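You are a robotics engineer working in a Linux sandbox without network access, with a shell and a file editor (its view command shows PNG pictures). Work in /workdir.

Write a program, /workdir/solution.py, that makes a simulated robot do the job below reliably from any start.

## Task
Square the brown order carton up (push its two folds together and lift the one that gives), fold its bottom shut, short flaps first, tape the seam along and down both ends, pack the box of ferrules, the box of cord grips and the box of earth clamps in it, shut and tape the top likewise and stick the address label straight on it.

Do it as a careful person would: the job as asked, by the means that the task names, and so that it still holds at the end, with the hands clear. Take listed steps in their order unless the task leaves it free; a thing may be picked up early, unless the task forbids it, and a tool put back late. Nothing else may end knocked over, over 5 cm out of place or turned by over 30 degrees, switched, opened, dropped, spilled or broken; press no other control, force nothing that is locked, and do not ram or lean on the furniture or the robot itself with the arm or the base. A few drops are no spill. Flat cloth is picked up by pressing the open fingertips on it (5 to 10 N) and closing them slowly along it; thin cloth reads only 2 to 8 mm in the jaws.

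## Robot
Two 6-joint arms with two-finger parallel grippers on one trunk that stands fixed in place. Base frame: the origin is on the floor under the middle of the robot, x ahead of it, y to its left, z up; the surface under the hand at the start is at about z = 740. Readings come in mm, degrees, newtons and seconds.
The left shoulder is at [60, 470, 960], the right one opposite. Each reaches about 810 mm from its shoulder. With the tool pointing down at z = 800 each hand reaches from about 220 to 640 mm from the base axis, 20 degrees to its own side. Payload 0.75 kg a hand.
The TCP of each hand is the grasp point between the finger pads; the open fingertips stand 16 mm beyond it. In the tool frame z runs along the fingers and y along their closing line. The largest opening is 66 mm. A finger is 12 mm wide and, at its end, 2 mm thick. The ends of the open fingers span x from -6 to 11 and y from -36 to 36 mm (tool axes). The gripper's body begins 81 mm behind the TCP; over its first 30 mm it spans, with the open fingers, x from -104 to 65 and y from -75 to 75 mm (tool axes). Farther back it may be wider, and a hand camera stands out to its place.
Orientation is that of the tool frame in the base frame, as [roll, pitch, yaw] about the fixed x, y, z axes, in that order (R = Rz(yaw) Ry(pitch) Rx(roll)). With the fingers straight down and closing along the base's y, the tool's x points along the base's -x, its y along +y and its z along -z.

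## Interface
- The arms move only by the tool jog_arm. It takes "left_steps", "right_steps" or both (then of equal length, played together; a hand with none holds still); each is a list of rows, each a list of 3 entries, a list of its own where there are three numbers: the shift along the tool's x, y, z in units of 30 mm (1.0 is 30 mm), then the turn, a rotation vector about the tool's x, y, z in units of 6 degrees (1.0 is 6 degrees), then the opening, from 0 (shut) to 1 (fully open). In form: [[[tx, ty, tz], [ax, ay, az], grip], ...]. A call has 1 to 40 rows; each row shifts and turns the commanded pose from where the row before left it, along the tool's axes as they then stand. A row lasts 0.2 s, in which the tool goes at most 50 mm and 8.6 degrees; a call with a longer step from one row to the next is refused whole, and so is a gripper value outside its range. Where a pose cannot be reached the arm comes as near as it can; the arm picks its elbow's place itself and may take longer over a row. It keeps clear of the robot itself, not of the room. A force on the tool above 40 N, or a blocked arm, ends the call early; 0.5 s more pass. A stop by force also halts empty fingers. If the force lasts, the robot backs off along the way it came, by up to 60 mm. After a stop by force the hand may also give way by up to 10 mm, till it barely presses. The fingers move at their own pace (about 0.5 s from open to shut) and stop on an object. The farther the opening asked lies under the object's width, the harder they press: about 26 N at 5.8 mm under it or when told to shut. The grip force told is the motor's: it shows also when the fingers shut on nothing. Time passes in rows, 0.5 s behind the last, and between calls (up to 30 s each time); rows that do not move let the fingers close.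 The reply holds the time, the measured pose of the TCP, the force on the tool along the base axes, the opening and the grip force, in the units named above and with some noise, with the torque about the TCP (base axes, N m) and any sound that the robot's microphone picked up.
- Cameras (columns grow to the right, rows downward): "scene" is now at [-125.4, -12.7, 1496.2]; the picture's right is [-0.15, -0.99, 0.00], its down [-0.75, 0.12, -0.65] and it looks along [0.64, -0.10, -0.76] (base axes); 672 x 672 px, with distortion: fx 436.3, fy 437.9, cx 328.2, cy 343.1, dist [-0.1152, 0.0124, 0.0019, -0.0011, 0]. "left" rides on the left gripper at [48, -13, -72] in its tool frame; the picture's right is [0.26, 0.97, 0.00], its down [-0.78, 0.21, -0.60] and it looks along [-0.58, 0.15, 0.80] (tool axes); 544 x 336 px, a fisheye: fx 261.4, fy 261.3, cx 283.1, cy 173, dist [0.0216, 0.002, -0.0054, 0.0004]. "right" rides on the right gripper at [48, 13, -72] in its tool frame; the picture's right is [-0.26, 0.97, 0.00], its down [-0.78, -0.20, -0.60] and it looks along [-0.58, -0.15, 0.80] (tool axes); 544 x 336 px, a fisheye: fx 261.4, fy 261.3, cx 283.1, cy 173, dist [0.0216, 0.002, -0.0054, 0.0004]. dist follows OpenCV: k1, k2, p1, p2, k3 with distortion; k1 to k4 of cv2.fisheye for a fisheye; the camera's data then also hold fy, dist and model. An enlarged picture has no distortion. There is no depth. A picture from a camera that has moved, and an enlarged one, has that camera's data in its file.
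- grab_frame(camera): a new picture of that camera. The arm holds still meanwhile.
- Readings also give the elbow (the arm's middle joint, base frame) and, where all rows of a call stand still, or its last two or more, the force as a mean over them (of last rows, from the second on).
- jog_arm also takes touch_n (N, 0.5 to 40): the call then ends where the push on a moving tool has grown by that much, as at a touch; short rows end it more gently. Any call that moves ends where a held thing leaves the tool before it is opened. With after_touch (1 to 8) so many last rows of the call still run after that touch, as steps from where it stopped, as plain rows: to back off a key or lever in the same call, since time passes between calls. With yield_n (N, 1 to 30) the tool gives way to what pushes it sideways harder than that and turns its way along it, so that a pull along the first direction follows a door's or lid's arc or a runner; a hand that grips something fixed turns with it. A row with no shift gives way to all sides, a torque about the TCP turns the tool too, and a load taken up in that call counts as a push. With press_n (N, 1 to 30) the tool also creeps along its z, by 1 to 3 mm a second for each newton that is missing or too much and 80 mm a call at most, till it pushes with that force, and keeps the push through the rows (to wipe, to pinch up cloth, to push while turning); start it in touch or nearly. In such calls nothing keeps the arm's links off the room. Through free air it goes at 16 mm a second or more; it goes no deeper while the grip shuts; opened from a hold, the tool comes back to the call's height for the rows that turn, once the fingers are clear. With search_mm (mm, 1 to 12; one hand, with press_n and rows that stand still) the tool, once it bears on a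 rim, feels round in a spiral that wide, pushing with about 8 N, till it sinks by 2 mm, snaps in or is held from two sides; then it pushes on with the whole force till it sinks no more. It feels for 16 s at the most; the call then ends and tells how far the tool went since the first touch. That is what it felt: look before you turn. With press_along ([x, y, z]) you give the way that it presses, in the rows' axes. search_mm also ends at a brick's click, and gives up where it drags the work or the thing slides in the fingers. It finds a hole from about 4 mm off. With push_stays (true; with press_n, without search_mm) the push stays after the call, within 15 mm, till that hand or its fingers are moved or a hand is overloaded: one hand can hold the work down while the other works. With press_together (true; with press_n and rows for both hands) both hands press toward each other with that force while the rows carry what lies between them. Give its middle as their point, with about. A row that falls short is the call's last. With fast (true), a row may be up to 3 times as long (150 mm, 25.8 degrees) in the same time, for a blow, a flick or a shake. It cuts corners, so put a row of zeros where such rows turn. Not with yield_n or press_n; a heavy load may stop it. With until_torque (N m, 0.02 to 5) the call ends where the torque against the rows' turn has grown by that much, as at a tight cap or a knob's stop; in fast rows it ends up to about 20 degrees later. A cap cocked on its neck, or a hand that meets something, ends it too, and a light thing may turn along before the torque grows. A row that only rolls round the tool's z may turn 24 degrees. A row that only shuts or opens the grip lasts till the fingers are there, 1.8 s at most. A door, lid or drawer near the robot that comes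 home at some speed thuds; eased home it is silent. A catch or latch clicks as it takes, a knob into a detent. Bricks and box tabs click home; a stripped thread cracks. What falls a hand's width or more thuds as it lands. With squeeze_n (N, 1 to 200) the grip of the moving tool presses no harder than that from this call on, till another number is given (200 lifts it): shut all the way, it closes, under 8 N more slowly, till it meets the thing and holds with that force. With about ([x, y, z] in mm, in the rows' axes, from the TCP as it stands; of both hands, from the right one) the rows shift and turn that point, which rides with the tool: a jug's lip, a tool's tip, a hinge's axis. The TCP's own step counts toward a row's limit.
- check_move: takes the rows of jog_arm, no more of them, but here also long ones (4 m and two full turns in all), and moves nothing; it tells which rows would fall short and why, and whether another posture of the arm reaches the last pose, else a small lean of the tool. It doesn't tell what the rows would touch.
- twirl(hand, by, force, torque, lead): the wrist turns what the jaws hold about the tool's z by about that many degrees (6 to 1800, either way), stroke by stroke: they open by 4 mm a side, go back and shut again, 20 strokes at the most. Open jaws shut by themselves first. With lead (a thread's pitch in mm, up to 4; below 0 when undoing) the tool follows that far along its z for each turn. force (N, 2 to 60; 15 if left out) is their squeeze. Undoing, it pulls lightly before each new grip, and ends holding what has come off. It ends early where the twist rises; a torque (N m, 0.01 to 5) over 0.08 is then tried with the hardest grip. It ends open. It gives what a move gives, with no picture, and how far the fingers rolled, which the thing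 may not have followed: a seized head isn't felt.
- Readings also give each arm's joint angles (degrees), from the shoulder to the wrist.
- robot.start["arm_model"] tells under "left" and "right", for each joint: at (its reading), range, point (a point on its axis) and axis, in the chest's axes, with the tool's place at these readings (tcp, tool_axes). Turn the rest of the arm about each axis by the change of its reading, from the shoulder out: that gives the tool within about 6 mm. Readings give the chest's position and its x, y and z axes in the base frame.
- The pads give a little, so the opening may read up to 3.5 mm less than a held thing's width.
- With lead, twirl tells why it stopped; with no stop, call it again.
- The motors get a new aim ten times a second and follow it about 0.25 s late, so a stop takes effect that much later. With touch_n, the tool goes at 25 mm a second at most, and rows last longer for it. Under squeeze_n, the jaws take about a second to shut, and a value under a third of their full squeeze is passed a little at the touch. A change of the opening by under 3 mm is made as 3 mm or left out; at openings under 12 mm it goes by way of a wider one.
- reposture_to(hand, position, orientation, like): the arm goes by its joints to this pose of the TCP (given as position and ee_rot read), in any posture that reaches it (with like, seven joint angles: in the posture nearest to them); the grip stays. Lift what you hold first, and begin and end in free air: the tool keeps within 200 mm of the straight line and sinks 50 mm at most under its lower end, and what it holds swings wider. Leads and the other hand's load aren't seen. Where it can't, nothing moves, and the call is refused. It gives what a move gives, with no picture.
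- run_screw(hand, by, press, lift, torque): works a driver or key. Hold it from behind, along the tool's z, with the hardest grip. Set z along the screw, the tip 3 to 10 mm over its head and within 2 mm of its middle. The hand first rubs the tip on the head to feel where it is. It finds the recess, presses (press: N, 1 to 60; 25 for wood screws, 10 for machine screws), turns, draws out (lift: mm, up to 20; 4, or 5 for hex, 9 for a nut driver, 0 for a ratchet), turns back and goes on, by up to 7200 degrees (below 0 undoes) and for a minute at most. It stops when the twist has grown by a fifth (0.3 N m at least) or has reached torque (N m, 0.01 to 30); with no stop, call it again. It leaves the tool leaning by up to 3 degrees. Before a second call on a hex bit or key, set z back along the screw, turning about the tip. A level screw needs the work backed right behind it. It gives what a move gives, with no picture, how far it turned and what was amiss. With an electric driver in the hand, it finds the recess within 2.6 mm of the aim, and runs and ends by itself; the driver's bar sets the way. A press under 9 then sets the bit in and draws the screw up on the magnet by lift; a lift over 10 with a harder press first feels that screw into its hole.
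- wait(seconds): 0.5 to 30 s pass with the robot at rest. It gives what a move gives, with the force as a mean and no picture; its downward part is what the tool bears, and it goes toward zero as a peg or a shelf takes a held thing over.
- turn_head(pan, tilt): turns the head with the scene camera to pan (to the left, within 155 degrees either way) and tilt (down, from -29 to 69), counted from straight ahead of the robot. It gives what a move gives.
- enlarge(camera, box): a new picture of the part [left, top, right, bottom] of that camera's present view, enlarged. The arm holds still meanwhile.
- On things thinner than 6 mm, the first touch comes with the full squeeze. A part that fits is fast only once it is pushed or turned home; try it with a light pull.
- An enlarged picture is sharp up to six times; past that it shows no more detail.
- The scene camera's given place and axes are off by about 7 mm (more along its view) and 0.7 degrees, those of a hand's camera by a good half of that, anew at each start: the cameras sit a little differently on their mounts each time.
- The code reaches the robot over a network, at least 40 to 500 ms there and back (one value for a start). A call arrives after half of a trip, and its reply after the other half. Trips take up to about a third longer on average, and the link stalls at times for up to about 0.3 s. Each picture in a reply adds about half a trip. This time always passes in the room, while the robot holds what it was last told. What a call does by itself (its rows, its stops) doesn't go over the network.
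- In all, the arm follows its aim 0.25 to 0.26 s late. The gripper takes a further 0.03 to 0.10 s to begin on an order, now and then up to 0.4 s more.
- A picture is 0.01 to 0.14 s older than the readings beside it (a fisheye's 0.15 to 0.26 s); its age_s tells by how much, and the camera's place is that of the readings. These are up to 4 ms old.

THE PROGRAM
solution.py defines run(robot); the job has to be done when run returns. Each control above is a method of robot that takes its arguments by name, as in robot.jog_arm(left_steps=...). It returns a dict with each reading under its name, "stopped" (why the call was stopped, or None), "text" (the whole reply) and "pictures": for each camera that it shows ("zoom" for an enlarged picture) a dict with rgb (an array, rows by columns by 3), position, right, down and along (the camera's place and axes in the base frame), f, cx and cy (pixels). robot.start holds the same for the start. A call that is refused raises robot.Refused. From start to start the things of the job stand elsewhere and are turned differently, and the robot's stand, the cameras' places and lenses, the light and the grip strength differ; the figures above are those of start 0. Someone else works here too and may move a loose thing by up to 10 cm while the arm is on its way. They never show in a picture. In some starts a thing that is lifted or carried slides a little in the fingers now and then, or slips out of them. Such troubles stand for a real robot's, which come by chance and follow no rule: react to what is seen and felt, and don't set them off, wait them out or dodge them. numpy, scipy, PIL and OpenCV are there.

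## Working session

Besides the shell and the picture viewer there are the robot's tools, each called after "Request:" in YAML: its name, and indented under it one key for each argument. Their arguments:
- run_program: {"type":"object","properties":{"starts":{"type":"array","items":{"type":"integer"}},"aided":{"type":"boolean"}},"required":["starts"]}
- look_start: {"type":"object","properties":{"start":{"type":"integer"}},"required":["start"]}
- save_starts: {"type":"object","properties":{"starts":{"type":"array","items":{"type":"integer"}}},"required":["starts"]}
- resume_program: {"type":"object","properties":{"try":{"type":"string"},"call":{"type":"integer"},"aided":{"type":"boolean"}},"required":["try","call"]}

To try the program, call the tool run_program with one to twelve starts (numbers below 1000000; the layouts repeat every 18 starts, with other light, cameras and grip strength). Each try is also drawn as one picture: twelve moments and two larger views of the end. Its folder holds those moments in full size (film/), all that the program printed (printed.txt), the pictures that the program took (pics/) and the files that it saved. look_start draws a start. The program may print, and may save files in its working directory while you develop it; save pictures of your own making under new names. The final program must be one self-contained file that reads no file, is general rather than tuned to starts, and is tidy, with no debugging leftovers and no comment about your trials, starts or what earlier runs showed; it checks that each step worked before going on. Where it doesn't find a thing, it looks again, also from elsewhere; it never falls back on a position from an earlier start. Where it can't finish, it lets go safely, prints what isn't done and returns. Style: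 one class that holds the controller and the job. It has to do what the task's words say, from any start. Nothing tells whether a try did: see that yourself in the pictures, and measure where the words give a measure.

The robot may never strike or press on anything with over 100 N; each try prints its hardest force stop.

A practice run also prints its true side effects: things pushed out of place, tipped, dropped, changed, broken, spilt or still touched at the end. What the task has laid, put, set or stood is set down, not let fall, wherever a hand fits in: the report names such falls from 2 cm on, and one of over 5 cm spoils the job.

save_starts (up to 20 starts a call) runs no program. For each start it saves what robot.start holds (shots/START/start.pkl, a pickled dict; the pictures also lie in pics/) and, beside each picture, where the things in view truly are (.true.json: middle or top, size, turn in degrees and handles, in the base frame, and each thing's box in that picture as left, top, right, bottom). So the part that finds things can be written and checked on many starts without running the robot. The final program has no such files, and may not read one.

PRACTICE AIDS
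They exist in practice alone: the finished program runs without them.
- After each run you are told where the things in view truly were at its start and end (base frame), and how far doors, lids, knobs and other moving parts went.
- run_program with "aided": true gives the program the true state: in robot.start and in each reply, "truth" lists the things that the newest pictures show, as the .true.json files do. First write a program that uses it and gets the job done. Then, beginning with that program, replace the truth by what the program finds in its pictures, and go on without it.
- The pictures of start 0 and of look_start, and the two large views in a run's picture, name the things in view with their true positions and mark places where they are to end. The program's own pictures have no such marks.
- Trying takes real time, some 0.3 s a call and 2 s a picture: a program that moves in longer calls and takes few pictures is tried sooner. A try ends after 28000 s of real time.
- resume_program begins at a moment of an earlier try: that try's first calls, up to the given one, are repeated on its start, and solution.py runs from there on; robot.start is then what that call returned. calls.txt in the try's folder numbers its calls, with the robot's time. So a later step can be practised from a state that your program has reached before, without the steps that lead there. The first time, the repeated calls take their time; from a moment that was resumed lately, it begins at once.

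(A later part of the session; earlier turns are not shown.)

Request:
run_program:
  starts: [0]
  aided: true

```text
start 0: the program ran to its end; ended at 5 s after 10 calls; force stops 0; side effects: none; picture: runs/002_start0/film.png
truly, at the start (base frame, mm): brown order carton middle [408.0, -176.0, 742.0], turned -93.0 degrees; box of ferrules middle [296.0, 17.0, 765.0], turned -86.0 degrees; brown order carton inside top [358.0, -173.0, 813.0], turned -93.0 degrees; box of cord grips middle [388.0, 19.0, 766.0], turned -93.0 degrees; box of earth clamps middle [480.0, 20.0, 764.0], turned -87.0 degrees; address label middle [476.0, 187.0, 815.0], turned -93.0 degrees; brown order carton back top flap middle [492.0, -320.0, 751.0], turned to 0.0 degrees (shut 90.0, open 0.0); brown order carton back wall middle [401.0, -315.0, 751.0], turned to 178.0 degrees (shut 90.0, open 0.0); order tray middle [388.0, 19.0, 745.0], turned -89.0 degrees; label feeder middle [509.0, 185.0, 777.0], turned -93.0 degrees; brown order carton back bottom flap middle [309.0, -311.0, 751.0], turned to 0.0 degrees (shut 90.0, open 0.0); brown order carton front top flap middle [499.0, -180.0, 742.0], turned to 0.0 degrees (shut 90.0, open 0.0); green tape gun middle [485.0, -535.0, 769.0], turned 3.0 degrees; brown order carton left top flap middle [497.0, -150.0, 748.0], turned to 0.0 degrees (shut 90.0, open 0.0); carton leaflet middle [693.0, -194.0, 873.0], turned -95.0 degrees; brown order carton left wall middle [409.0, -146.0, 748.0], turned to 2.0 degrees (shut 90.0, open 0.0)
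truly, at the end (base frame, mm): brown order carton middle [408.0, -176.0, 742.0], turned -93.0 degrees; box of ferrules middle [296.0, 17.0, 765.0], turned -86.0 degrees; brown order carton inside top [358.0, -173.0, 813.0], turned -93.0 degrees; box of cord grips middle [388.0, 19.0, 766.0], turned -93.0 degrees; box of earth clamps middle [480.0, 20.0, 764.0], turned -87.0 degrees; address label middle [476.0, 187.0, 815.0], turned -93.0 degrees; orange work t-shirt middle [573.0, 419.0, 780.0], its own corners (two of the hem, then the upper outer ends) [[451.0, 422.0, 742.0], [582.0, 431.0, 742.0], [475.0, 306.0, 749.0], [487.0, 483.0, 741.0]], the middle of its top edge [688.0, 393.0, 745.0], 14% lying open; label feeder middle [509.0, 185.0, 777.0], turned -93.0 degrees; brown order carton back bottom flap middle [309.0, -311.0, 751.0], turned to 0.0 degrees (shut 90.0, open 0.0); brown order carton back wall middle [401.0, -315.0, 751.0], turned to 178.0 degrees (shut 90.0, open 0.0)
truly, parts that move: brown order carton back top flap turns from 90 (shut) to 0 (open) degrees: 0 at the start, 0 to 0 on the way, 0 at the end; brown order carton back wall turns from 90 (shut) to 0 (open) degrees: 178 at the start, 178 to 178 on the way, 178 at the end; brown order carton back bottom flap turns from 90 (shut) to 0 (open) degrees: 0 at the start, 0 to 0 on the way, 0 at the end; brown order carton front top flap turns from 90 (shut) to 0 (open) degrees: 0 at the start, 0 to 0 on the way, 0 at the end; brown order carton left top flap turns from 90 (shut) to 0 (open) degrees: 0 at the start, 0 to 0 on the way, 0 at the end; brown order carton left wall turns from 90 (shut) to 0 (open) degrees: 2 at the start, 2 to 2 on the way, 2 at the end; brown order carton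 right bottom flap turns from 90 (shut) to 0 (open) degrees: -0 at the start, -0 to -0 on the way, -0 at the end
ion', 'chest axes', 'head pan, tilt', 'truth', 'pictures']) dict_keys([])
3.26 times; it has an f, cx and cy of its own
{'position': array([-125.5,  -12.7, 1496.2]), 'right': array([-0.1531, -0.9882,  0.    ]), 'down': array([-0.754 ,  0.1168, -0.6464]), 'along': array([ 0.6388, -0.099 , -0.763 ]), 'f': 1423.9, 'cx': 261.3, 'cy': 672.9, 'age_s': 0.05, 'rgb': (672, 672, 3)}
6.51 times; it has an f, cx and cy of its own
{'position': array([-125.5,  -12.7, 1496.2]), 'right': array([-0.1531, -0.9882,  0.    ]), 'down': array([-0.754 ,  0.1168, -0.6464]), 'along': array([ 0.6388, -0.099 , -0.763 ]), 'f': 2839.4, 'cx': 490.0, 'cy': 1115.1, 'age_s': 0.021, 'rgb': (672, 672, 3)}
6.23 times; it has an f, cx and cy of its own
{'position': array([-125.5,  -12.7, 1496.2]), 'right': array([-0.1531, -0.9882,  0.    ]), 'down': array([-0.754 ,  0.1168, -0.6464]), 'along': array([ 0.6388, -0.099 , -0.763 ]), 'f': 2720.1, 'cx': -101.9, 'cy': 1096.5, 'age_s': 0.048, 'rgb': (672, 672, 3)}
3.61 times; it has an f, cx and cy of its own
{'position': array([-125.5,  -12.7, 1496.2]), 'right': array([-0.1531, -0.9882,  0.    ]), 'down': array([-0.754 ,  0.1168, -0.6464]), 'along': array([ 0.6388, -0.099 , -0.763 ]), 'f': 1576.6, 'cx': 230.7, 'cy': 594.1, 'age_s': 0.028, 'rgb': (672, 672, 3)}
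5.37 times; it has an f, cx and cy of its own
{'position': array([-125.5,  -12.7, 1496.2]), 'right': array([-0.1531, -0.9882,  0.    ]), 'down': array([-0.754 ,  0.1168, -0.6464]), 'along': array([ 0.6388, -0.099 , -0.763 ]), 'f': 2343.4, 'cx': -737.3, 'cy': 467.9, 'age_s': 0.021, 'rgb': (672, 672, 3)}
6.50 times; it has an f, cx and cy of its own
{'position': array([-125.5,  -12.7, 1496.2]), 'right': array([-0.1531, -0.9882,  0.    ]), 'down': array([-0.754 ,  0.1168, -0.6464]), 'along': array([ 0.6388, -0.099 , -0.763 ]), 'f': 2836.7, 'cx': 1182.1, 'cy': 324.5, 'age_s': 0.048, 'rgb': (672, 672, 3)}
3.46 times; it has an f, cx and cy of its own
{'position': array([-125.5,  -12.7, 1496.2]), 'right': array([-0.1531, -0.9882,  0.    ]), 'down': array([-0.754 ,  0.1168, -0.6464]), 'along': array([ 0.6388, -0.099 , -0.763 ]), 'f': 1508.8, 'cx': 62.9, 'cy': 241.3, 'age_s': 0.052, 'rgb': (672, 672, 3)}
4.75 times; it has an f, cx and cy of its own
{'position': array([-125.5,  -12.7, 1496.2]), 'right': array([-0.1531, -0.9882,  0.    ]), 'down': array([-0.754 ,  0.1168, -0.6464]), 'along': array([ 0.6388, -0.099 , -0.763 ]), 'f': 2074.5, 'cx': 544.0, 'cy': 62.6, 'age_s': 0.022, 'rgb': (672, 672, 3)}
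```

```bash
cd /workdir; ls -R runs; cat runs/002_start0/printed.txt | head -40 | cut -c1-600; cat runs/002_start0/calls.txt | cut -c1-300
```

```text
runs:
002_start0

runs/002_start0:
calls.txt
film
film.png
pics
printed.txt
solution.py

runs/002_start0/film:
00_0s.png
01_0s.png
02_0s.png
03_3s.png
04_3s.png
05_3s.png
06_3s.png
07_3s.png
08_3s.png
09_5s.png
10_5s.png
11_5s.png

runs/002_start0/pics:
000_left.json
000_left.png
000_right.json
000_right.png
000_scene.json
000_scene.png
002_scene.json
002_scene.png
003_zoom.json
003_zoom.png
004_zoom.json
004_zoom.png
005_zoom.json
005_zoom.png
006_zoom.json
006_zoom.png
007_zoom.json
007_zoom.png
008_zoom.json
008_zoom.png
009_zoom.json
009_zoom.png
010_zoom.json
010_zoom.png
/workdir/runs/002_start0 ['.link', 'solution.py', 'printed.txt', 'pics'] solution.py
['Refused', 'start']
clock: 2.6
left_position: [338.1, 407.3, 1092.4]
left_ee_rot: [180.0, -0.7, -180.0]
left_contact_force: [4.4, -0.3, 0.3]
left_moment: [0.02, -0.23, 0.02]
left_grip_width: 66.0
left_gripper_force: 0.1
left_joint angles: [12.6, -13.3, 0.0, 98.2, 0.2, 95.8, 12.5]
left_elbow: [49.0, 471.9, 1266.0]
right_position: [311.6, -420.7, 1161.8]
right_ee_rot: [-179.8, -1.2, -179.9]
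right_contact_force: [-0.3, 0.0, -3.4]
right_moment: [0.04, -0.21, -0.01]
right_grip_width: 66.0
right_gripper_force: 0.1
right_joint angles: [11.1, -15.6, 0.0, 86.8, 0.0, 110.0, 11.0]
right_elbow: [37.1, -474.1, 1264.9]
left joints allow a turn about the tool's z of: [180.0, -160.0]
right joints allow a turn about the tool's z of: [160.0, -180.0]
chest position: [0.0, 0.1, 959.9]
chest axes: [[1.0, 0.0, 0.0], [0.0, 1.0, 0.0], [0.0, 0.0, 1.0]]
head pan, tilt: [-8.8, 49.7]
dict_keys(['stopped', 'text', 'clock', 'left_position', 'left_ee_rot', 'left_contact_force', 'left_moment', 'left_grip_width', 'left_gripper_force', 'left_joint angles', 'left_elbow', 'right_position', 'right_ee_rot', 'right_contact_force', 'right_moment', 'right_grip_width', 'right_gripper_force', 'right_joint angles', 'right_elbow', "left joints allow a turn about the tool's z of", "right joints allow a turn about the tool's z of", 'chest position', 'chest axes', 'head pan, tilt', 'truth', 'pictures']) dict_keys([])
3.26 times; it has an f, cx and cy of its own
{'position': array([-125.5,  -12.7, 1496.2]), 'right': array([-0.1531, -0.9882,  0.    ]), 'down': array([-0.754 ,  0.1168, -0.6464]), 'along': array([ 0.6388, -0.099 , -0.763 ]), 'f': 1423.9, 'cx': 261.3, 'cy': 672.9, 'age_s': 0.05, 'rgb': (672, 672, 3)}
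6.51 times; it has an f, cx and cy of its own
{'position': array([-125.5,  -12.7, 1496.2]), 'right': array([-0.1531, -0.9882,  0.    ]), 'down': array([-0.754 ,  0.1168, -0.6464]), 'along': array([ 0.6388, -0.099 , -0.763 ]), 'f': 2839.4, 'cx': 490.0, 'cy': 1115.1, 'age_s': 0.021, 'rgb': (672, 672, 3)}
6.23 times; it has an f, cx and cy of its own
{'position': array([-125.5,  -12.7, 1496.2]), 'right': array([-0.1531, -0.9882,  0.    ]), 'down': array([-0.754 ,  0.1168, -0.6464]), 'along': array([ 0.6388, -0.099 , -0.763 ]), 'f': 2720.1, 'cx': -101.9, 'cy': 1096.5, 'age_s': 0.048, 'rgb': (672, 672, 3)}
3.61 times; it has an f, cx and cy of its own
{'position': array([-125.5,  -12.7, 1496.2]), 'right': array([-0.1531, -0.9882,  0.    ]), 'down': array([-0.754 ,  0.1168, -0.6464]), 'along': array([ 0.6388, -0.099 , -0.763 ]), 'f': 1576.6, 'cx': 230.7, 'cy': 594.1, 'age_s': 0.028, 'rgb': (672, 672, 3)}
5.37 times; it has an f, cx and cy of its own
{'position': array([-125.5,  -12.7, 1496.2]), 'right': array([-0.1531, -0.9882,  0.    ]), 'down': array([-0.754 ,  0.1168, -0.6464]), 'along': array([ 0.6388, -0.099 , -0.763 ]), 'f': 2343.4, 'cx': -737.3, 'cy': 467.9, 'age_s': 0.021, 'rgb': (672, 672, 3)}
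6.50 times; it has an f, cx and cy of its own
{'position': array([-125.5,  -12.7, 1496.2]), 'right': array([-0.1531, -0.9882,  0.    ]), 'down': array([-0.754 ,  0.1168, -0.6464]), 'along': array([ 0.6388, -0.099 , -0.763 ]), 'f': 2836.7, 'cx': 1182.1, 'cy': 324.5, 'age_s': 0.048, 'rgb': (672, 672, 3)}
3.46 times; it has an f, cx and cy of its own
{'position': array([-125.5,  -12.7, 1496.2]), 'right': array([-0.1531, -0.9882,  0.    ]), 'down': array([-0.754 ,  0.1168, -0.6464]), 'along': array([ 0.6388, -0.099 , -0.763 ]), 'f': 1508.8, 'cx': 62.9, 'cy': 241.3, 'age_s': 0.052, 'rgb': (672, 672, 3)}
4.75 times; it has an f, cx and cy of its own
1 2.6 s jog_arm
2 2.8 s grab_frame
3 3.1 s enlarge
4 3.4 s enlarge
5 3.6 s enlarge
6 3.9 s enlarge
7 4.2 s enlarge
8 4.4 s enlarge
9 4.7 s enlarge
10 5.0 s enlarge
```

View /workdir/runs/002_start0/film.png

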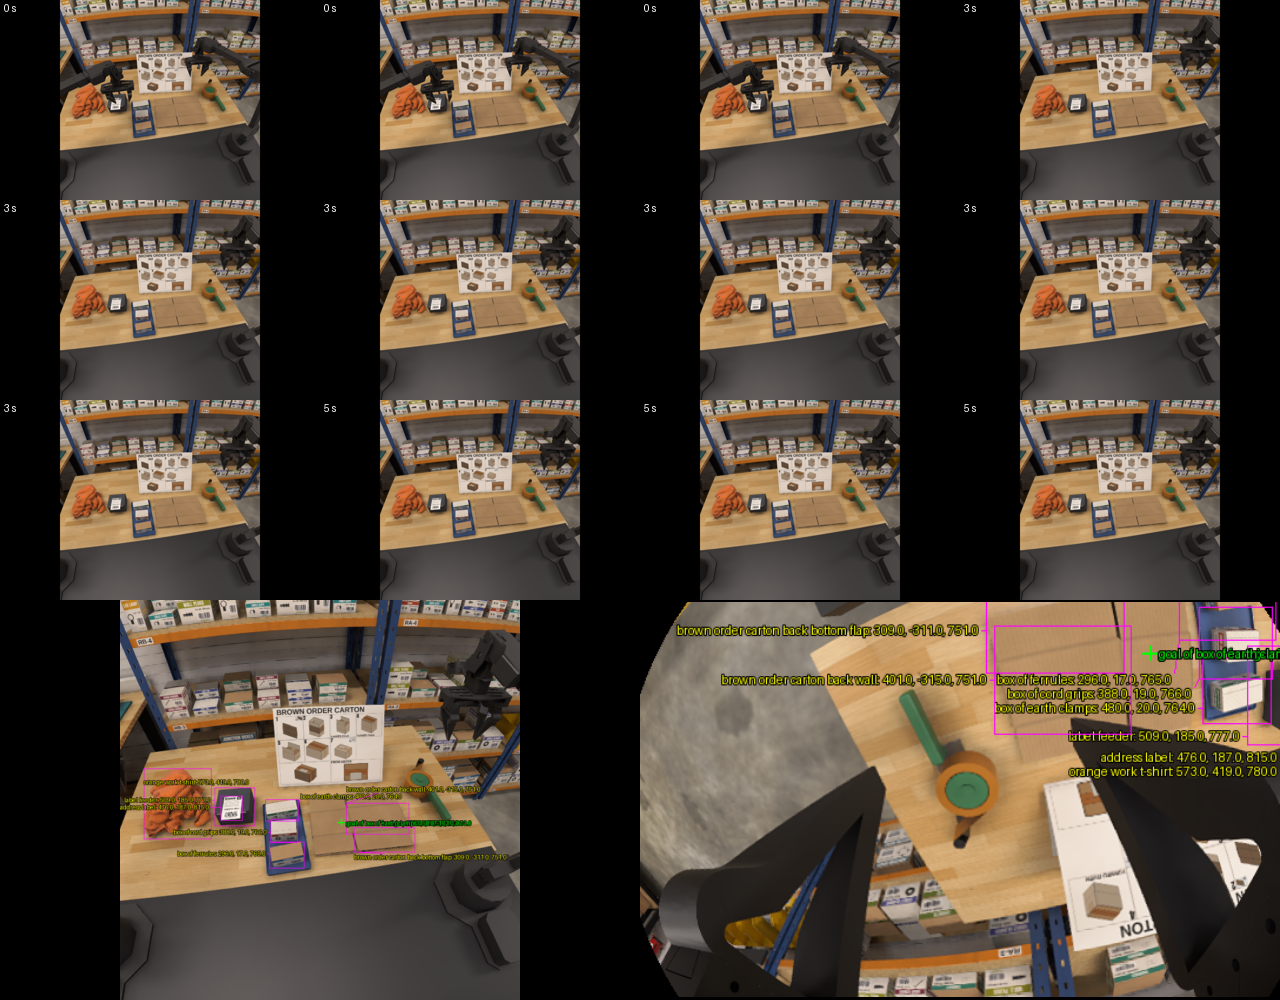

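```bash
cd /workdir; cat > mont.py <<'EOF'
import sys,cv2,numpy as np
def mont(files,out,cols=2,w=None,label=True):
    ims=[]
    for f in files:
        im=cv2.imread(f) if isinstance(f,str) else f
        if w: im=cv2.resize(im,(w,int(im.shape[0]*w/im.shape[1])),interpolation=cv2.INTER_AREA)
        if label and isinstance(f,str): cv2.putText(im,f.split('/')[-1][:-4],(3,14),0,0.5,(0,255,255),1)
        ims.append(im)
    H=max(i.shape[0] for i in ims);W=max(i.shape[1] for i in ims)
    ims=[cv2.copyMakeBorder(i,0,H-i.shape[0],0,W-i.shape[1],0) for i in ims]
    while len(ims)%cols: ims.append(np.zeros_like(ims[0]))
    cv2.imwrite(out,np.vstack([np.hstack(ims[i:i+cols]) for i in range(0,len(ims),cols)]))
if __name__=='__main__':
    mont(sys.argv[4:],sys.argv[1],int(sys.argv[2]),int(sys.argv[3]) or None)
EOF
python3 mont.py v/a.png 2 0 runs/002_start0/pics/00[3-6]_zoom.png; python3 mont.py v/b.png 2 0 runs/002_start0/pics/00[7-9]_zoom.png runs/002_start0/pics/010_zoom.png
```

```text
(no output)
```

View /workdir/v/a.png

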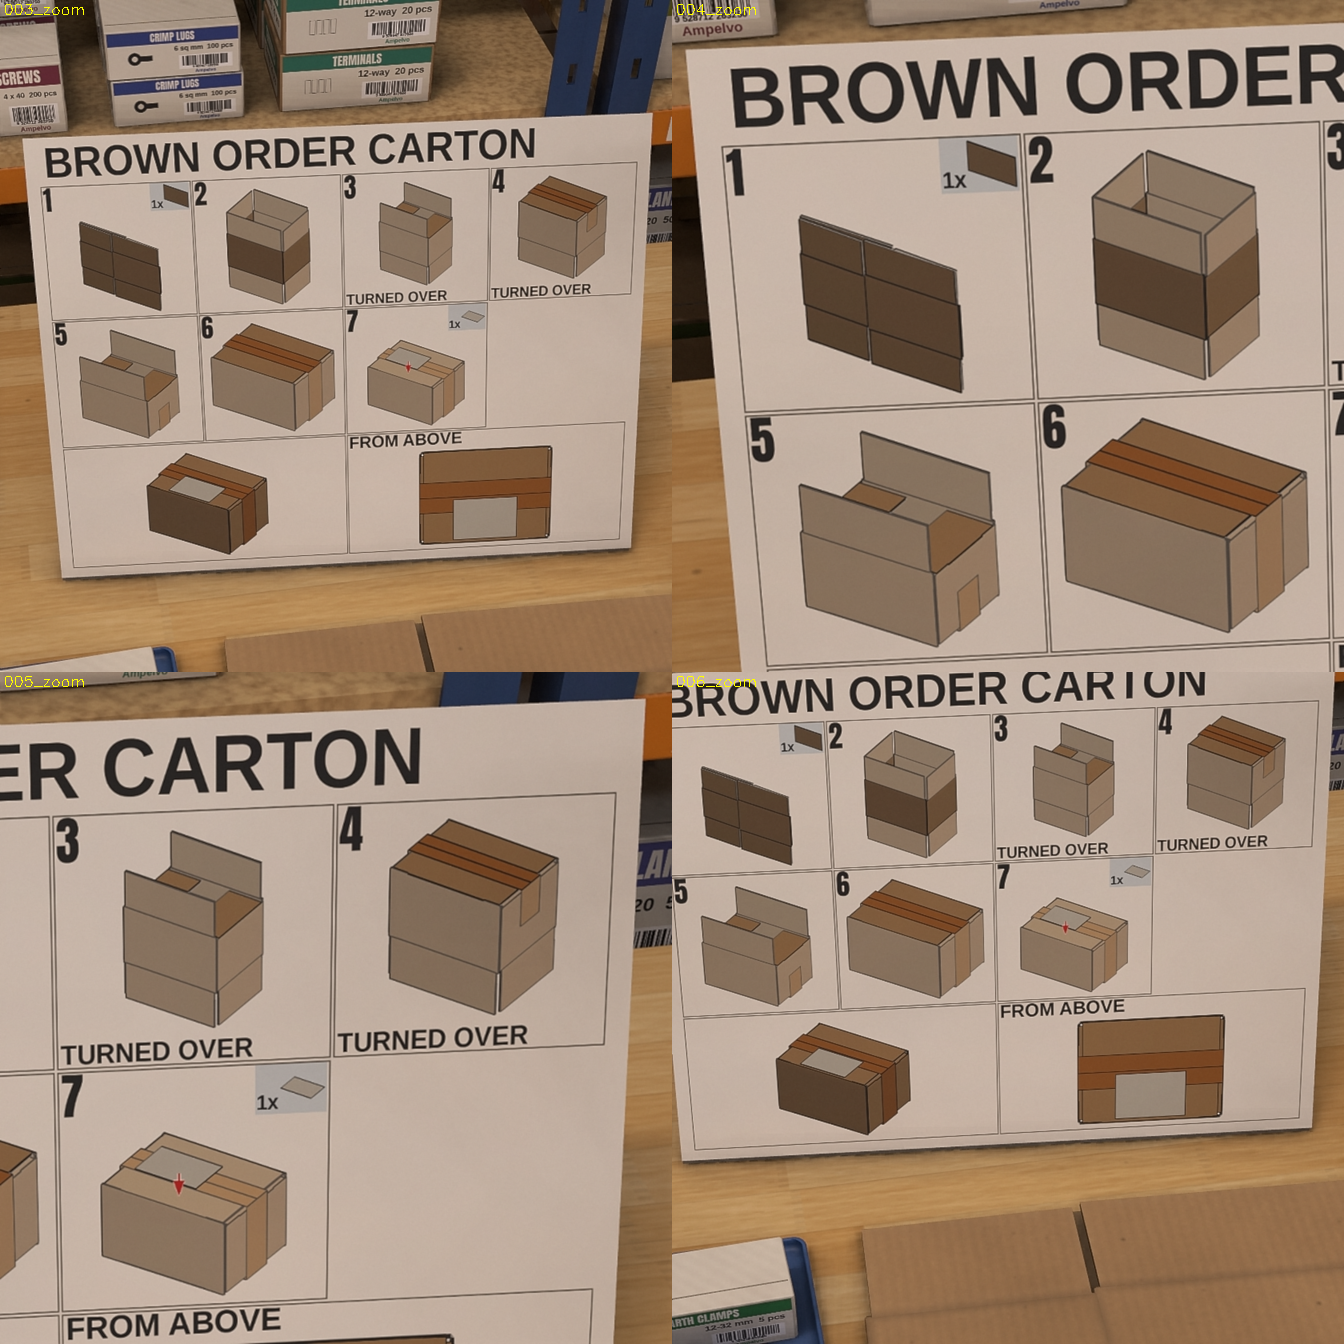

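View /workdir/v/b.png

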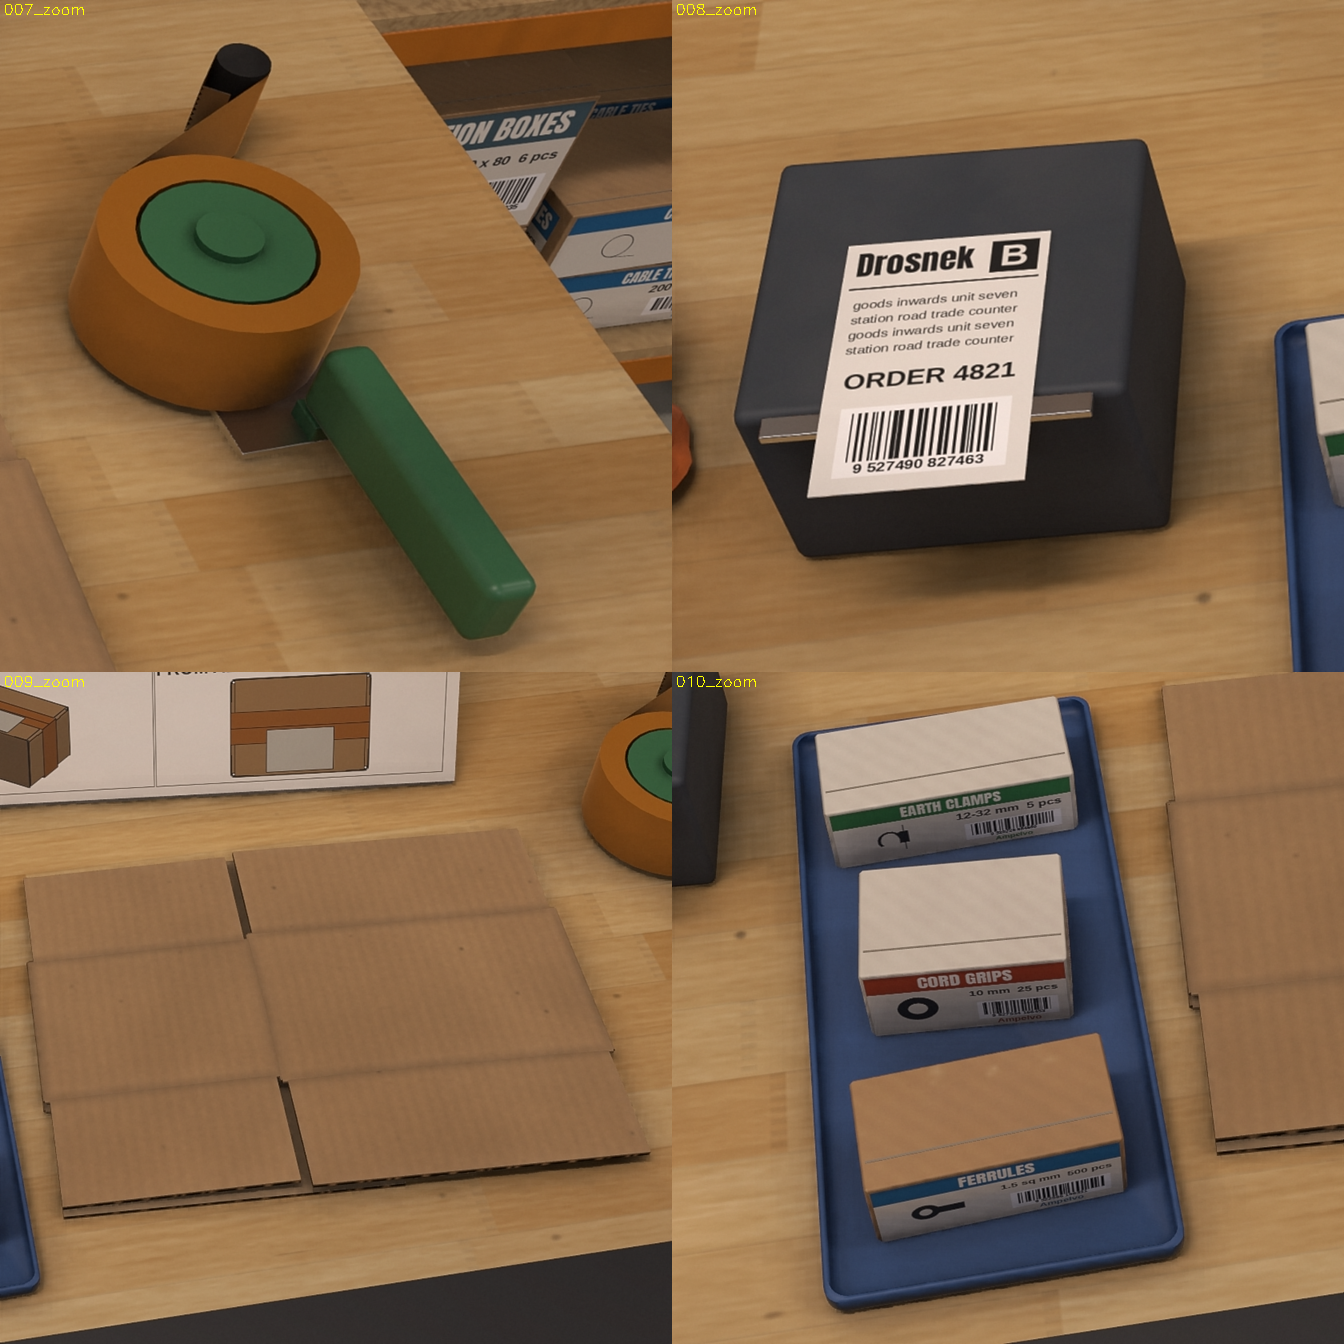

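```bash
cd /workdir; cat > dev.py <<'EOF'
import numpy as np, cv2, json, os, pickle
from scipy.spatial.transform import Rotation as Ro
np.set_printoptions(precision=1, suppress=True, linewidth=200)
A=lambda *v: np.array(v,float)
def unit(v): v=np.asarray(v,float); return v/np.linalg.norm(v)
def rot(axis,deg): return Ro.from_rotvec(unit(axis)*np.radians(deg)).as_matrix()
def frame(z,y=None,x=None):
    z=unit(z)
    if y is not None:
        y=unit(np.asarray(y,float)-z*np.dot(y,z)); x=np.cross(y,z)
    else:
        x=unit(np.asarray(x,float)-z*np.dot(x,z)); y=np.cross(z,x)
    return np.column_stack([x,y,z])
DOWN=frame([0,0,-1],[0,1,0])
def rv(R): return np.degrees(Ro.from_matrix(R).as_rotvec())
def eul(e): return Ro.from_euler('xyz',e,degrees=True).as_matrix()
class Dev:
    def __init__(s,robot):
        s.robot=robot; s.r=robot.start; s.cmd={}; s.g={}; s.n=0
        for h in ('left','right'):
            s.cmd[h]=s.pose(h); s.g[h]=s.r[h+'_grip_width']/66 if s.r[h+'_gripper_force']<3 else 0
        s.g={h:min(1,max(0,v)) for h,v in s.g.items()}
    def pose(s,h): return np.array(s.r[h+'_position'],float), eul(s.r[h+'_ee_rot'])
    def rows(s,h,way,n):
        p,R=s.cmd[h]; g=s.g[h]; out=[]
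        for w,k in zip(way,n):
            w=w or (None,None,None)
            p1=p if w[0] is None else np.asarray(w[0],float); R1=R if w[1] is None else w[1]
            if len(w)>2 and w[2] is not None: g=w[2]
            d=rv(R.T@R1)/k; dp=(p1-p)/k
            for i in range(k):
                out.append([(R.T@dp/30).tolist(),(d/6).tolist(),float(g)])
                R=R@Ro.from_rotvec(np.radians(d)).as_matrix()
            p=p1
        return out,(p,R),g
    def count(s,h,way,v,w):
        p,R=s.cmd[h]; n=[]
        for x in way:
            x=x or (None,None)
            p1=p if x[0] is None else np.asarray(x[0],float); R1=R if x[1] is None else x[1]
            n.append(max(1,int(np.ceil(max(np.linalg.norm(p1-p)/v,np.linalg.norm(rv(R.T@R1))/w)))))
            p,R=p1,R1
        return n
    def go(s,left=None,right=None,v=30,w=7,rest=0,quiet=False,**kw):
        ways={h:(x if isinstance(x,list) else [x]) for h,x in (('left',left),('right',right)) if x is not None}
        m=max(len(x) for x in ways.values())
        ways={h:x+[None]*(m-len(x)+rest) for h,x in ways.items()}
        n=np.max([s.count(h,x,v,w) for h,x in ways.items()],axis=0)
        R={}
        for h,x in ways.items(): R[h],s.cmd[h],s.g[h]=s.rows(h,x,n)
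        for i in range(0,int(sum(n)),40):
            s.r=s.robot.jog_arm(**{h+'_steps':x[i:i+40] for h,x in R.items()},**kw)
            extra=[l for l in s.r['text'].split('\n') if not l.startswith(('left_','right_','clock','chest','head','left joints','right joints','truth'))]
            if extra: print('   !',' | '.join(extra)[:400])
            if s.r['stopped']:
                print('   STOP',s.r['stopped'])
                for h in ways: s.cmd[h]=s.pose(h)
                break
        if not quiet:
            for h in ways: s.show(h)
        return s.r
    def show(s,h):
        p,R=s.pose(h); c,Rc=s.cmd[h]
        print(f"t{s.r['clock']:.0f} {h[0].upper()} p",p,'err',p-c,rv(R@Rc.T),'F',np.array(s.r[h+'_contact_force']),'w',s.r[h+'_grip_width'],s.r[h+'_gripper_force'],'q',np.round(np.delete(s.r[h+'_joint angles'],2)).astype(int))
    def pic(s,cam='scene'):
        r=s.robot.grab_frame(camera=cam); s.truth=r.get('truth'); return r['pictures'][cam]
    def zoom(s,centre,radius,cam='scene',c=None):
        c=c or s.scene_cam()
        u=project(c,np.array([centre],float))[0]; d=np.linalg.norm(np.array(centre)-c['position']); k=radius/d*c['f']
        H,W=c['rgb'].shape[:2]
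        box=[int(max(0,u[0]-k)),int(max(0,u[1]-k)),int(min(W,u[0]+k)),int(min(H,u[1]+k))]
        r=s.robot.enlarge(camera=cam,box=box); s.truth=r.get('truth'); return r['pictures']['zoom']
    def scene_cam(s):
        if not hasattr(s,'sc'): s.sc=s.pic()
        return s.sc
    def tell(s,key='carton'):
        t=s.truth; t=t['things'] if isinstance(t,dict) else t
        o=[]
        for x in t or []:
            if key in x['name']:
                nm=x['name'].replace('brown order carton','C')
                o.append(f"{nm}:{x['now']}" if 'now' in x else f"{nm}:{x.get('centre',x.get('top'))} yaw {x.get('yaw')} tilt {x.get('tilt')}")
        print('   T','; '.join(o))
def project(c,P):
    Q=(np.asarray(P,float)-c['position'])@np.array([c['right'],c['down'],c['along']]).T
    x,y=Q[...,0]/Q[...,2],Q[...,1]/Q[...,2]
    if c.get('model')=='radial':
        k1,k2,p1,p2,k3=c['dist']; r2=x*x+y*y; g=1+k1*r2+k2*r2**2+k3*r2**3
        x,y=x*g+2*p1*x*y+p2*(r2+2*x*x),y*g+p1*(r2+2*y*y)+2*p2*x*y
    elif c.get('model')=='fisheye':
        r=np.hypot(Q[...,0],Q[...,1]); t=np.arctan2(r,Q[...,2]); k=c['dist']
        td=t*(1+k[0]*t**2+k[1]*t**4+k[2]*t**6+k[3]*t**8); x,y=Q[...,0]/r*td,Q[...,1]/r*td
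    return np.stack([c['f']*x+c['cx'],c.get('fy',c['f'])*y+c['cy']],-1)
def ray(c,uv):
    uv=np.asarray(uv,float).reshape(-1,1,2)
    K=np.array([[c['f'],0,c['cx']],[0,c.get('fy',c['f']),c['cy']],[0,0,1]])
    if c.get('model')=='radial': n=cv2.undistortPoints(uv,K,np.array(c['dist'],float))
    elif c.get('model')=='fisheye': n=cv2.fisheye.undistortPoints(uv,K,np.array(c['dist'],float))
    else: n=cv2.undistortPoints(uv,K,None)
    n=n.reshape(-1,2); d=np.c_[n,np.ones(len(n))]@np.array([c['right'],c['down'],c['along']])
    return d/np.linalg.norm(d,axis=1,keepdims=True)
def onz(c,uv,z):
    d=ray(c,uv); p=np.array(c['position']); return p+d*((z-p[2])/d[:,2])[:,None]
def load(f):
    c=json.load(open(f[:-4]+'.json')); c={k:(np.array(v) if isinstance(v,list) else v) for k,v in c.items()}
    c['rgb']=cv2.imread(f)[...,::-1].copy(); return c
def campose(h,eye,target,up):
    sg=1 if h=='right' else -1
    Cr=np.column_stack([A(-0.26*sg,0.97,0),A(-0.78,-0.2*sg,-0.6),A(-0.58,-0.15*sg,0.8)])
    u,_,vt=np.linalg.svd(Cr); Cr=u@vt
    al=unit(np.asarray(target,float)-eye); dn=unit(-np.asarray(up,float)+al*np.dot(up,al)); rt=np.cross(dn,al)
    R=np.column_stack([rt,dn,al])@Cr.T
    return np.asarray(eye,float)-R@A(48,13*sg,-72),R
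EOF
cat > solution.py <<'EOF'
import sys; sys.path.insert(0,'/workdir')
from dev import *
import time
def run(robot):
    d=Dev(robot); t0=time.time()
    for i in range(2): d.go(left=(None,None),right=(None,None),rest=3)
    d.go(left=([380,0,900],DOWN),right=([500,-535,880],DOWN),rest=2)
    d.go(left=(None,None),right=(None,None),rest=3)
    d.pic('right'); d.zoom([380,0,950],170)
    d.go(left=([380,0,900],rot([0,0,1],-90)@DOWN,0),right=([560,-520,850],DOWN),rest=2)
    d.pic('right'); d.zoom([380,0,950],170)
    d.go(left=([380,-100,900],frame([0,-1,0],x=[0,0,-1]),1),right=([590,-560,850],rot([0,0,1],60)@DOWN),rest=2)
    d.pic('right'); d.zoom([380,0,900],170)
    d.go(left=([380,-100,900],frame([0,-1,0],y=[0,0,1]),1),right=([570,-500,830],rot([0,0,1],-70)@DOWN),rest=2)
    d.pic('right'); d.zoom([380,0,900],170)
    d.go(left=(None,None,0),right=([590,-500,830],rot([0,0,1],-140)@DOWN),rest=3)
    d.pic('right'); d.zoom([380,0,900],170)
    print(time.time()-t0)
EOF
```

```text
(no output)
```

Request:
run_program:
  starts: [0]
  aided: true

```text
start 0: the program ran to its end; ended at 23 s after 19 calls; force stops 0; side effects: none; picture: runs/003_start0/film.png
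truly, at the start (base frame, mm): brown order carton middle [408.0, -176.0, 742.0], turned -93.0 degrees; box of ferrules middle [296.0, 17.0, 765.0], turned -86.0 degrees; brown order carton inside top [358.0, -173.0, 813.0], turned -93.0 degrees; box of cord grips middle [388.0, 19.0, 766.0], turned -93.0 degrees; box of earth clamps middle [480.0, 20.0, 764.0], turned -87.0 degrees; address label middle [476.0, 187.0, 815.0], turned -93.0 degrees; brown order carton back top flap middle [492.0, -320.0, 751.0], turned to 0.0 degrees (shut 90.0, open 0.0); brown order carton back wall middle [401.0, -315.0, 751.0], turned to 178.0 degrees (shut 90.0, open 0.0); order tray middle [388.0, 19.0, 745.0], turned -89.0 degrees; label feeder middle [509.0, 185.0, 777.0], turned -93.0 degrees; brown order carton back bottom flap middle [309.0, -311.0, 751.0], turned to 0.0 degrees (shut 90.0, open 0.0); brown order carton front top flap middle [499.0, -180.0, 742.0], turned to 0.0 degrees (shut 90.0, open 0.0); green tape gun middle [485.0, -535.0, 769.0], turned 3.0 degrees; brown order carton left top flap middle [497.0, -150.0, 748.0], turned to 0.0 degrees (shut 90.0, open 0.0); carton leaflet middle [693.0, -194.0, 873.0], turned -95.0 degrees; brown order carton left wall middle [409.0, -146.0, 748.0], turned to 2.0 degrees (shut 90.0, open 0.0)
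truly, at the end (base frame, mm): brown order carton middle [408.0, -176.0, 742.0], turned -93.0 degrees; box of ferrules middle [296.0, 17.0, 765.0], turned -86.0 degrees; brown order carton inside top [358.0, -173.0, 813.0], turned -93.0 degrees; box of cord grips middle [388.0, 19.0, 766.0], turned -93.0 degrees; box of earth clamps middle [480.0, 20.0, 764.0], turned -87.0 degrees; address label middle [476.0, 187.0, 815.0], turned -93.0 degrees; green tape gun middle [485.0, -535.0, 769.0], turned 3.0 degrees; brown order carton left wall middle [409.0, -146.0, 748.0], turned to 2.0 degrees (shut 90.0, open 0.0); brown order carton left bottom flap middle [322.0, -141.0, 748.0], turned to 0.0 degrees (shut 90.0, open 0.0); brown order carton front bottom flap middle [317.0, -171.0, 742.0], turned to 0.0 degrees (shut 90.0, open 0.0); brown order carton left top flap middle [497.0, -150.0, 748.0], turned to 0.0 degrees (shut 90.0, open 0.0); order tray middle [388.0, 19.0, 745.0], turned -89.0 degrees; brown order carton front top flap middle [499.0, -180.0, 742.0], turned to 0.0 degrees (shut 90.0, open 0.0); brown order carton right top flap middle [486.0, -350.0, 744.0], turned to -0.0 degrees (shut 90.0, open 0.0); brown order carton back top flap middle [492.0, -320.0, 751.0], turned to 0.0 degrees (shut 90.0, open 0.0); brown order carton back wall middle [401.0, -315.0, 751.0], turned to 178.0 degrees (shut 90.0, open 0.0)
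truly, parts that move: brown order carton back top flap turns from 90 (shut) to 0 (open) degrees: 0 at the start, 0 to 0 on the way, 0 at the end; brown order carton back wall turns from 90 (shut) to 0 (open) degrees: 178 at the start, 178 to 178 on the way, 178 at the end; brown order carton back bottom flap turns from 90 (shut) to 0 (open) degrees: 0 at the start, 0 to 0 on the way, 0 at the end; brown order carton front top flap turns from 90 (shut) to 0 (open) degrees: 0 at the start, 0 to 0 on the way, 0 at the end; brown order carton left top flap turns from 90 (shut) to 0 (open) degrees: 0 at the start, 0 to 0 on the way, 0 at the end; brown order carton left wall turns from 90 (shut) to 0 (open) degrees: 2 at the start, 2 to 2 on the way, 2 at the end; brown order carton left bottom flap turns from 90 (shut) to 0 (open) degrees: 0 at the start, 0 to 0 on the way, 0 at the end; brown order carton front bottom flap turns from 90 (shut) to 0 (open) degrees: 0 at the start, 0 to 0 on the way, 0 at the end
t1 L p [ 335.6  108.5 1001.5] err [ 0.3 -0.5 -0.1] [-0.2  0.  -0.1] F [ 3.6 -2.2  2.2] w 66.0 0.1 q [53 20 74  0 87 52]
t1 R p [ 459.3 -331.7 1014.8] err [-0.1 -0.1  0.1] [0. 0. 0.] F [-1.7 -1.4 -1.4] w 66.0 0.1 q [19 13 82  0 86 19]
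t3 L p [ 335.6  108.6 1001.4] err [ 0.3 -0.4 -0.2] [-0.2  0.  -0.1] F [ 2.2 -3.2  2.5] w 66.0 0.0 q [53 20 74  0 87 52]
t3 R p [ 459.3 -331.7 1014.8] err [-0.1 -0.1  0.1] [0. 0. 0.] F [1.9 0.4 1.1] w 66.0 0.1 q [19 13 82  0 86 19]
t6 L p [379.7  -0.6 901.5] err [-0.3 -0.6  1.5] [ 0.1 -0.  -0.2] F [-8.2 12.9 -1.6] w 66.0 0.0 q [56 50 40  0 89 56]
t6 R p [ 497.3 -535.4  881.4] err [-2.7 -0.4  1.4] [ 0.4  0.5 -0.2] F [-7.8  1.3 -0.3] w 66.0 0.0 q [-9 24 92  0 65 -9]
t7 L p [379.7  -0.8 901.6] err [-0.3 -0.8  1.6] [-0.   0.  -0.2] F [-8.7 11.8 -1. ] w 66.0 0.1 q [56 50 40  0 89 56]
t7 R p [ 497.7 -535.4  881.5] err [-2.3 -0.4  1.5] [ 0.4  0.5 -0.2] F [-6.9  1.5  1. ] w 66.0 0.0 q [-9 24 92  0 65 -9]
t12 L p [380.7  -1.5 900.6] err [ 0.7 -1.5  0.6] [ 0.  -0.2  0.2] F [ 4.2 -5.2  2.5] w 0.0 19.8 q [ 56  51  40   0  89 -34]
t12 R p [ 559.2 -519.7  851. ] err [-0.8  0.3  1. ] [ 0.4  0.2 -0.2] F [-9.4  1.3  0.9] w 66.0 0.0 q [-6 36 76  0 68 -6]
t16 L p [379.4 -99.6 901.6] err [-0.6  0.4  1.6] [ 0.5 -0.   0.1] F [-5.1  5.4  2.3] w 65.5 0.0 q [  49   50   83  128   56 -145]
t16 R p [ 589.1 -556.1  850.8] err [-0.9  3.9  0.8] [ 0.4  0.  -0.1] F [-12.4   2.1  -0.6] w 66.0 0.1 q [ -9  43  64   0  73 -69]
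   ! left hand out of reach, approached as far as the arm can: row 8 (row 8: joint 6 at its end (1 is at the shoulder); short by 1.0 mm and 4.0 degrees)
t19 L p [ 380.2 -102.4  902.6] err [ 0.2 -2.4  2.6] [ 0.6 58.1 -0.4] F [-5.3  6.9  2.6] w 65.5 0.1 q [  49   50   82  127   56 -176]
t19 R p [ 579.1 -533.9  829.4] err [  9.1 -33.9  -0.6] [ 1.4  0.9 75.5] F [14.4 -1.3 -2.2] w 66.0 0.0 q [ -7  43  68   0  70 -13]
t23 L p [ 380.8 -102.8  902.8] err [ 0.8 -2.8  2.8] [ 0.7 57.7 -0.5] F [-5.1  5.8  2.6] w 0.0 20.3 q [  49   51   81  127   56 -176]
t23 R p [ 583.1 -513.9  833.8] err [ -6.9 -13.9   3.8] [ 1.2  0.5 75.3] F [-2.2  0.3 -1.5] w 66.0 0.0 q [-5 43 68  0 71 60]
34.391998291015625
```

```bash
cd /workdir; ls runs/003_start0/pics/*.png; python3 mont.py v/a.png 3 0 runs/003_start0/pics/0*[1-9]_right.png runs/003_start0/pics/010_right.png 2>/dev/null || python3 mont.py v/a.png 3 0 runs/003_start0/pics/*_right.png;  python3 mont.py v/b.png 3 560 runs/003_start0/pics/*_zoom.png
```

```text
runs/003_start0/pics/000_left.png
runs/003_start0/pics/000_right.png
runs/003_start0/pics/000_scene.png
runs/003_start0/pics/006_right.png
runs/003_start0/pics/007_scene.png
runs/003_start0/pics/008_zoom.png
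runs/003_start0/pics/010_right.png
runs/003_start0/pics/011_zoom.png
runs/003_start0/pics/014_right.png
runs/003_start0/pics/015_zoom.png
runs/003_start0/pics/017_right.png
runs/003_start0/pics/018_zoom.png
runs/003_start0/pics/021_right.png
runs/003_start0/pics/022_zoom.png
```

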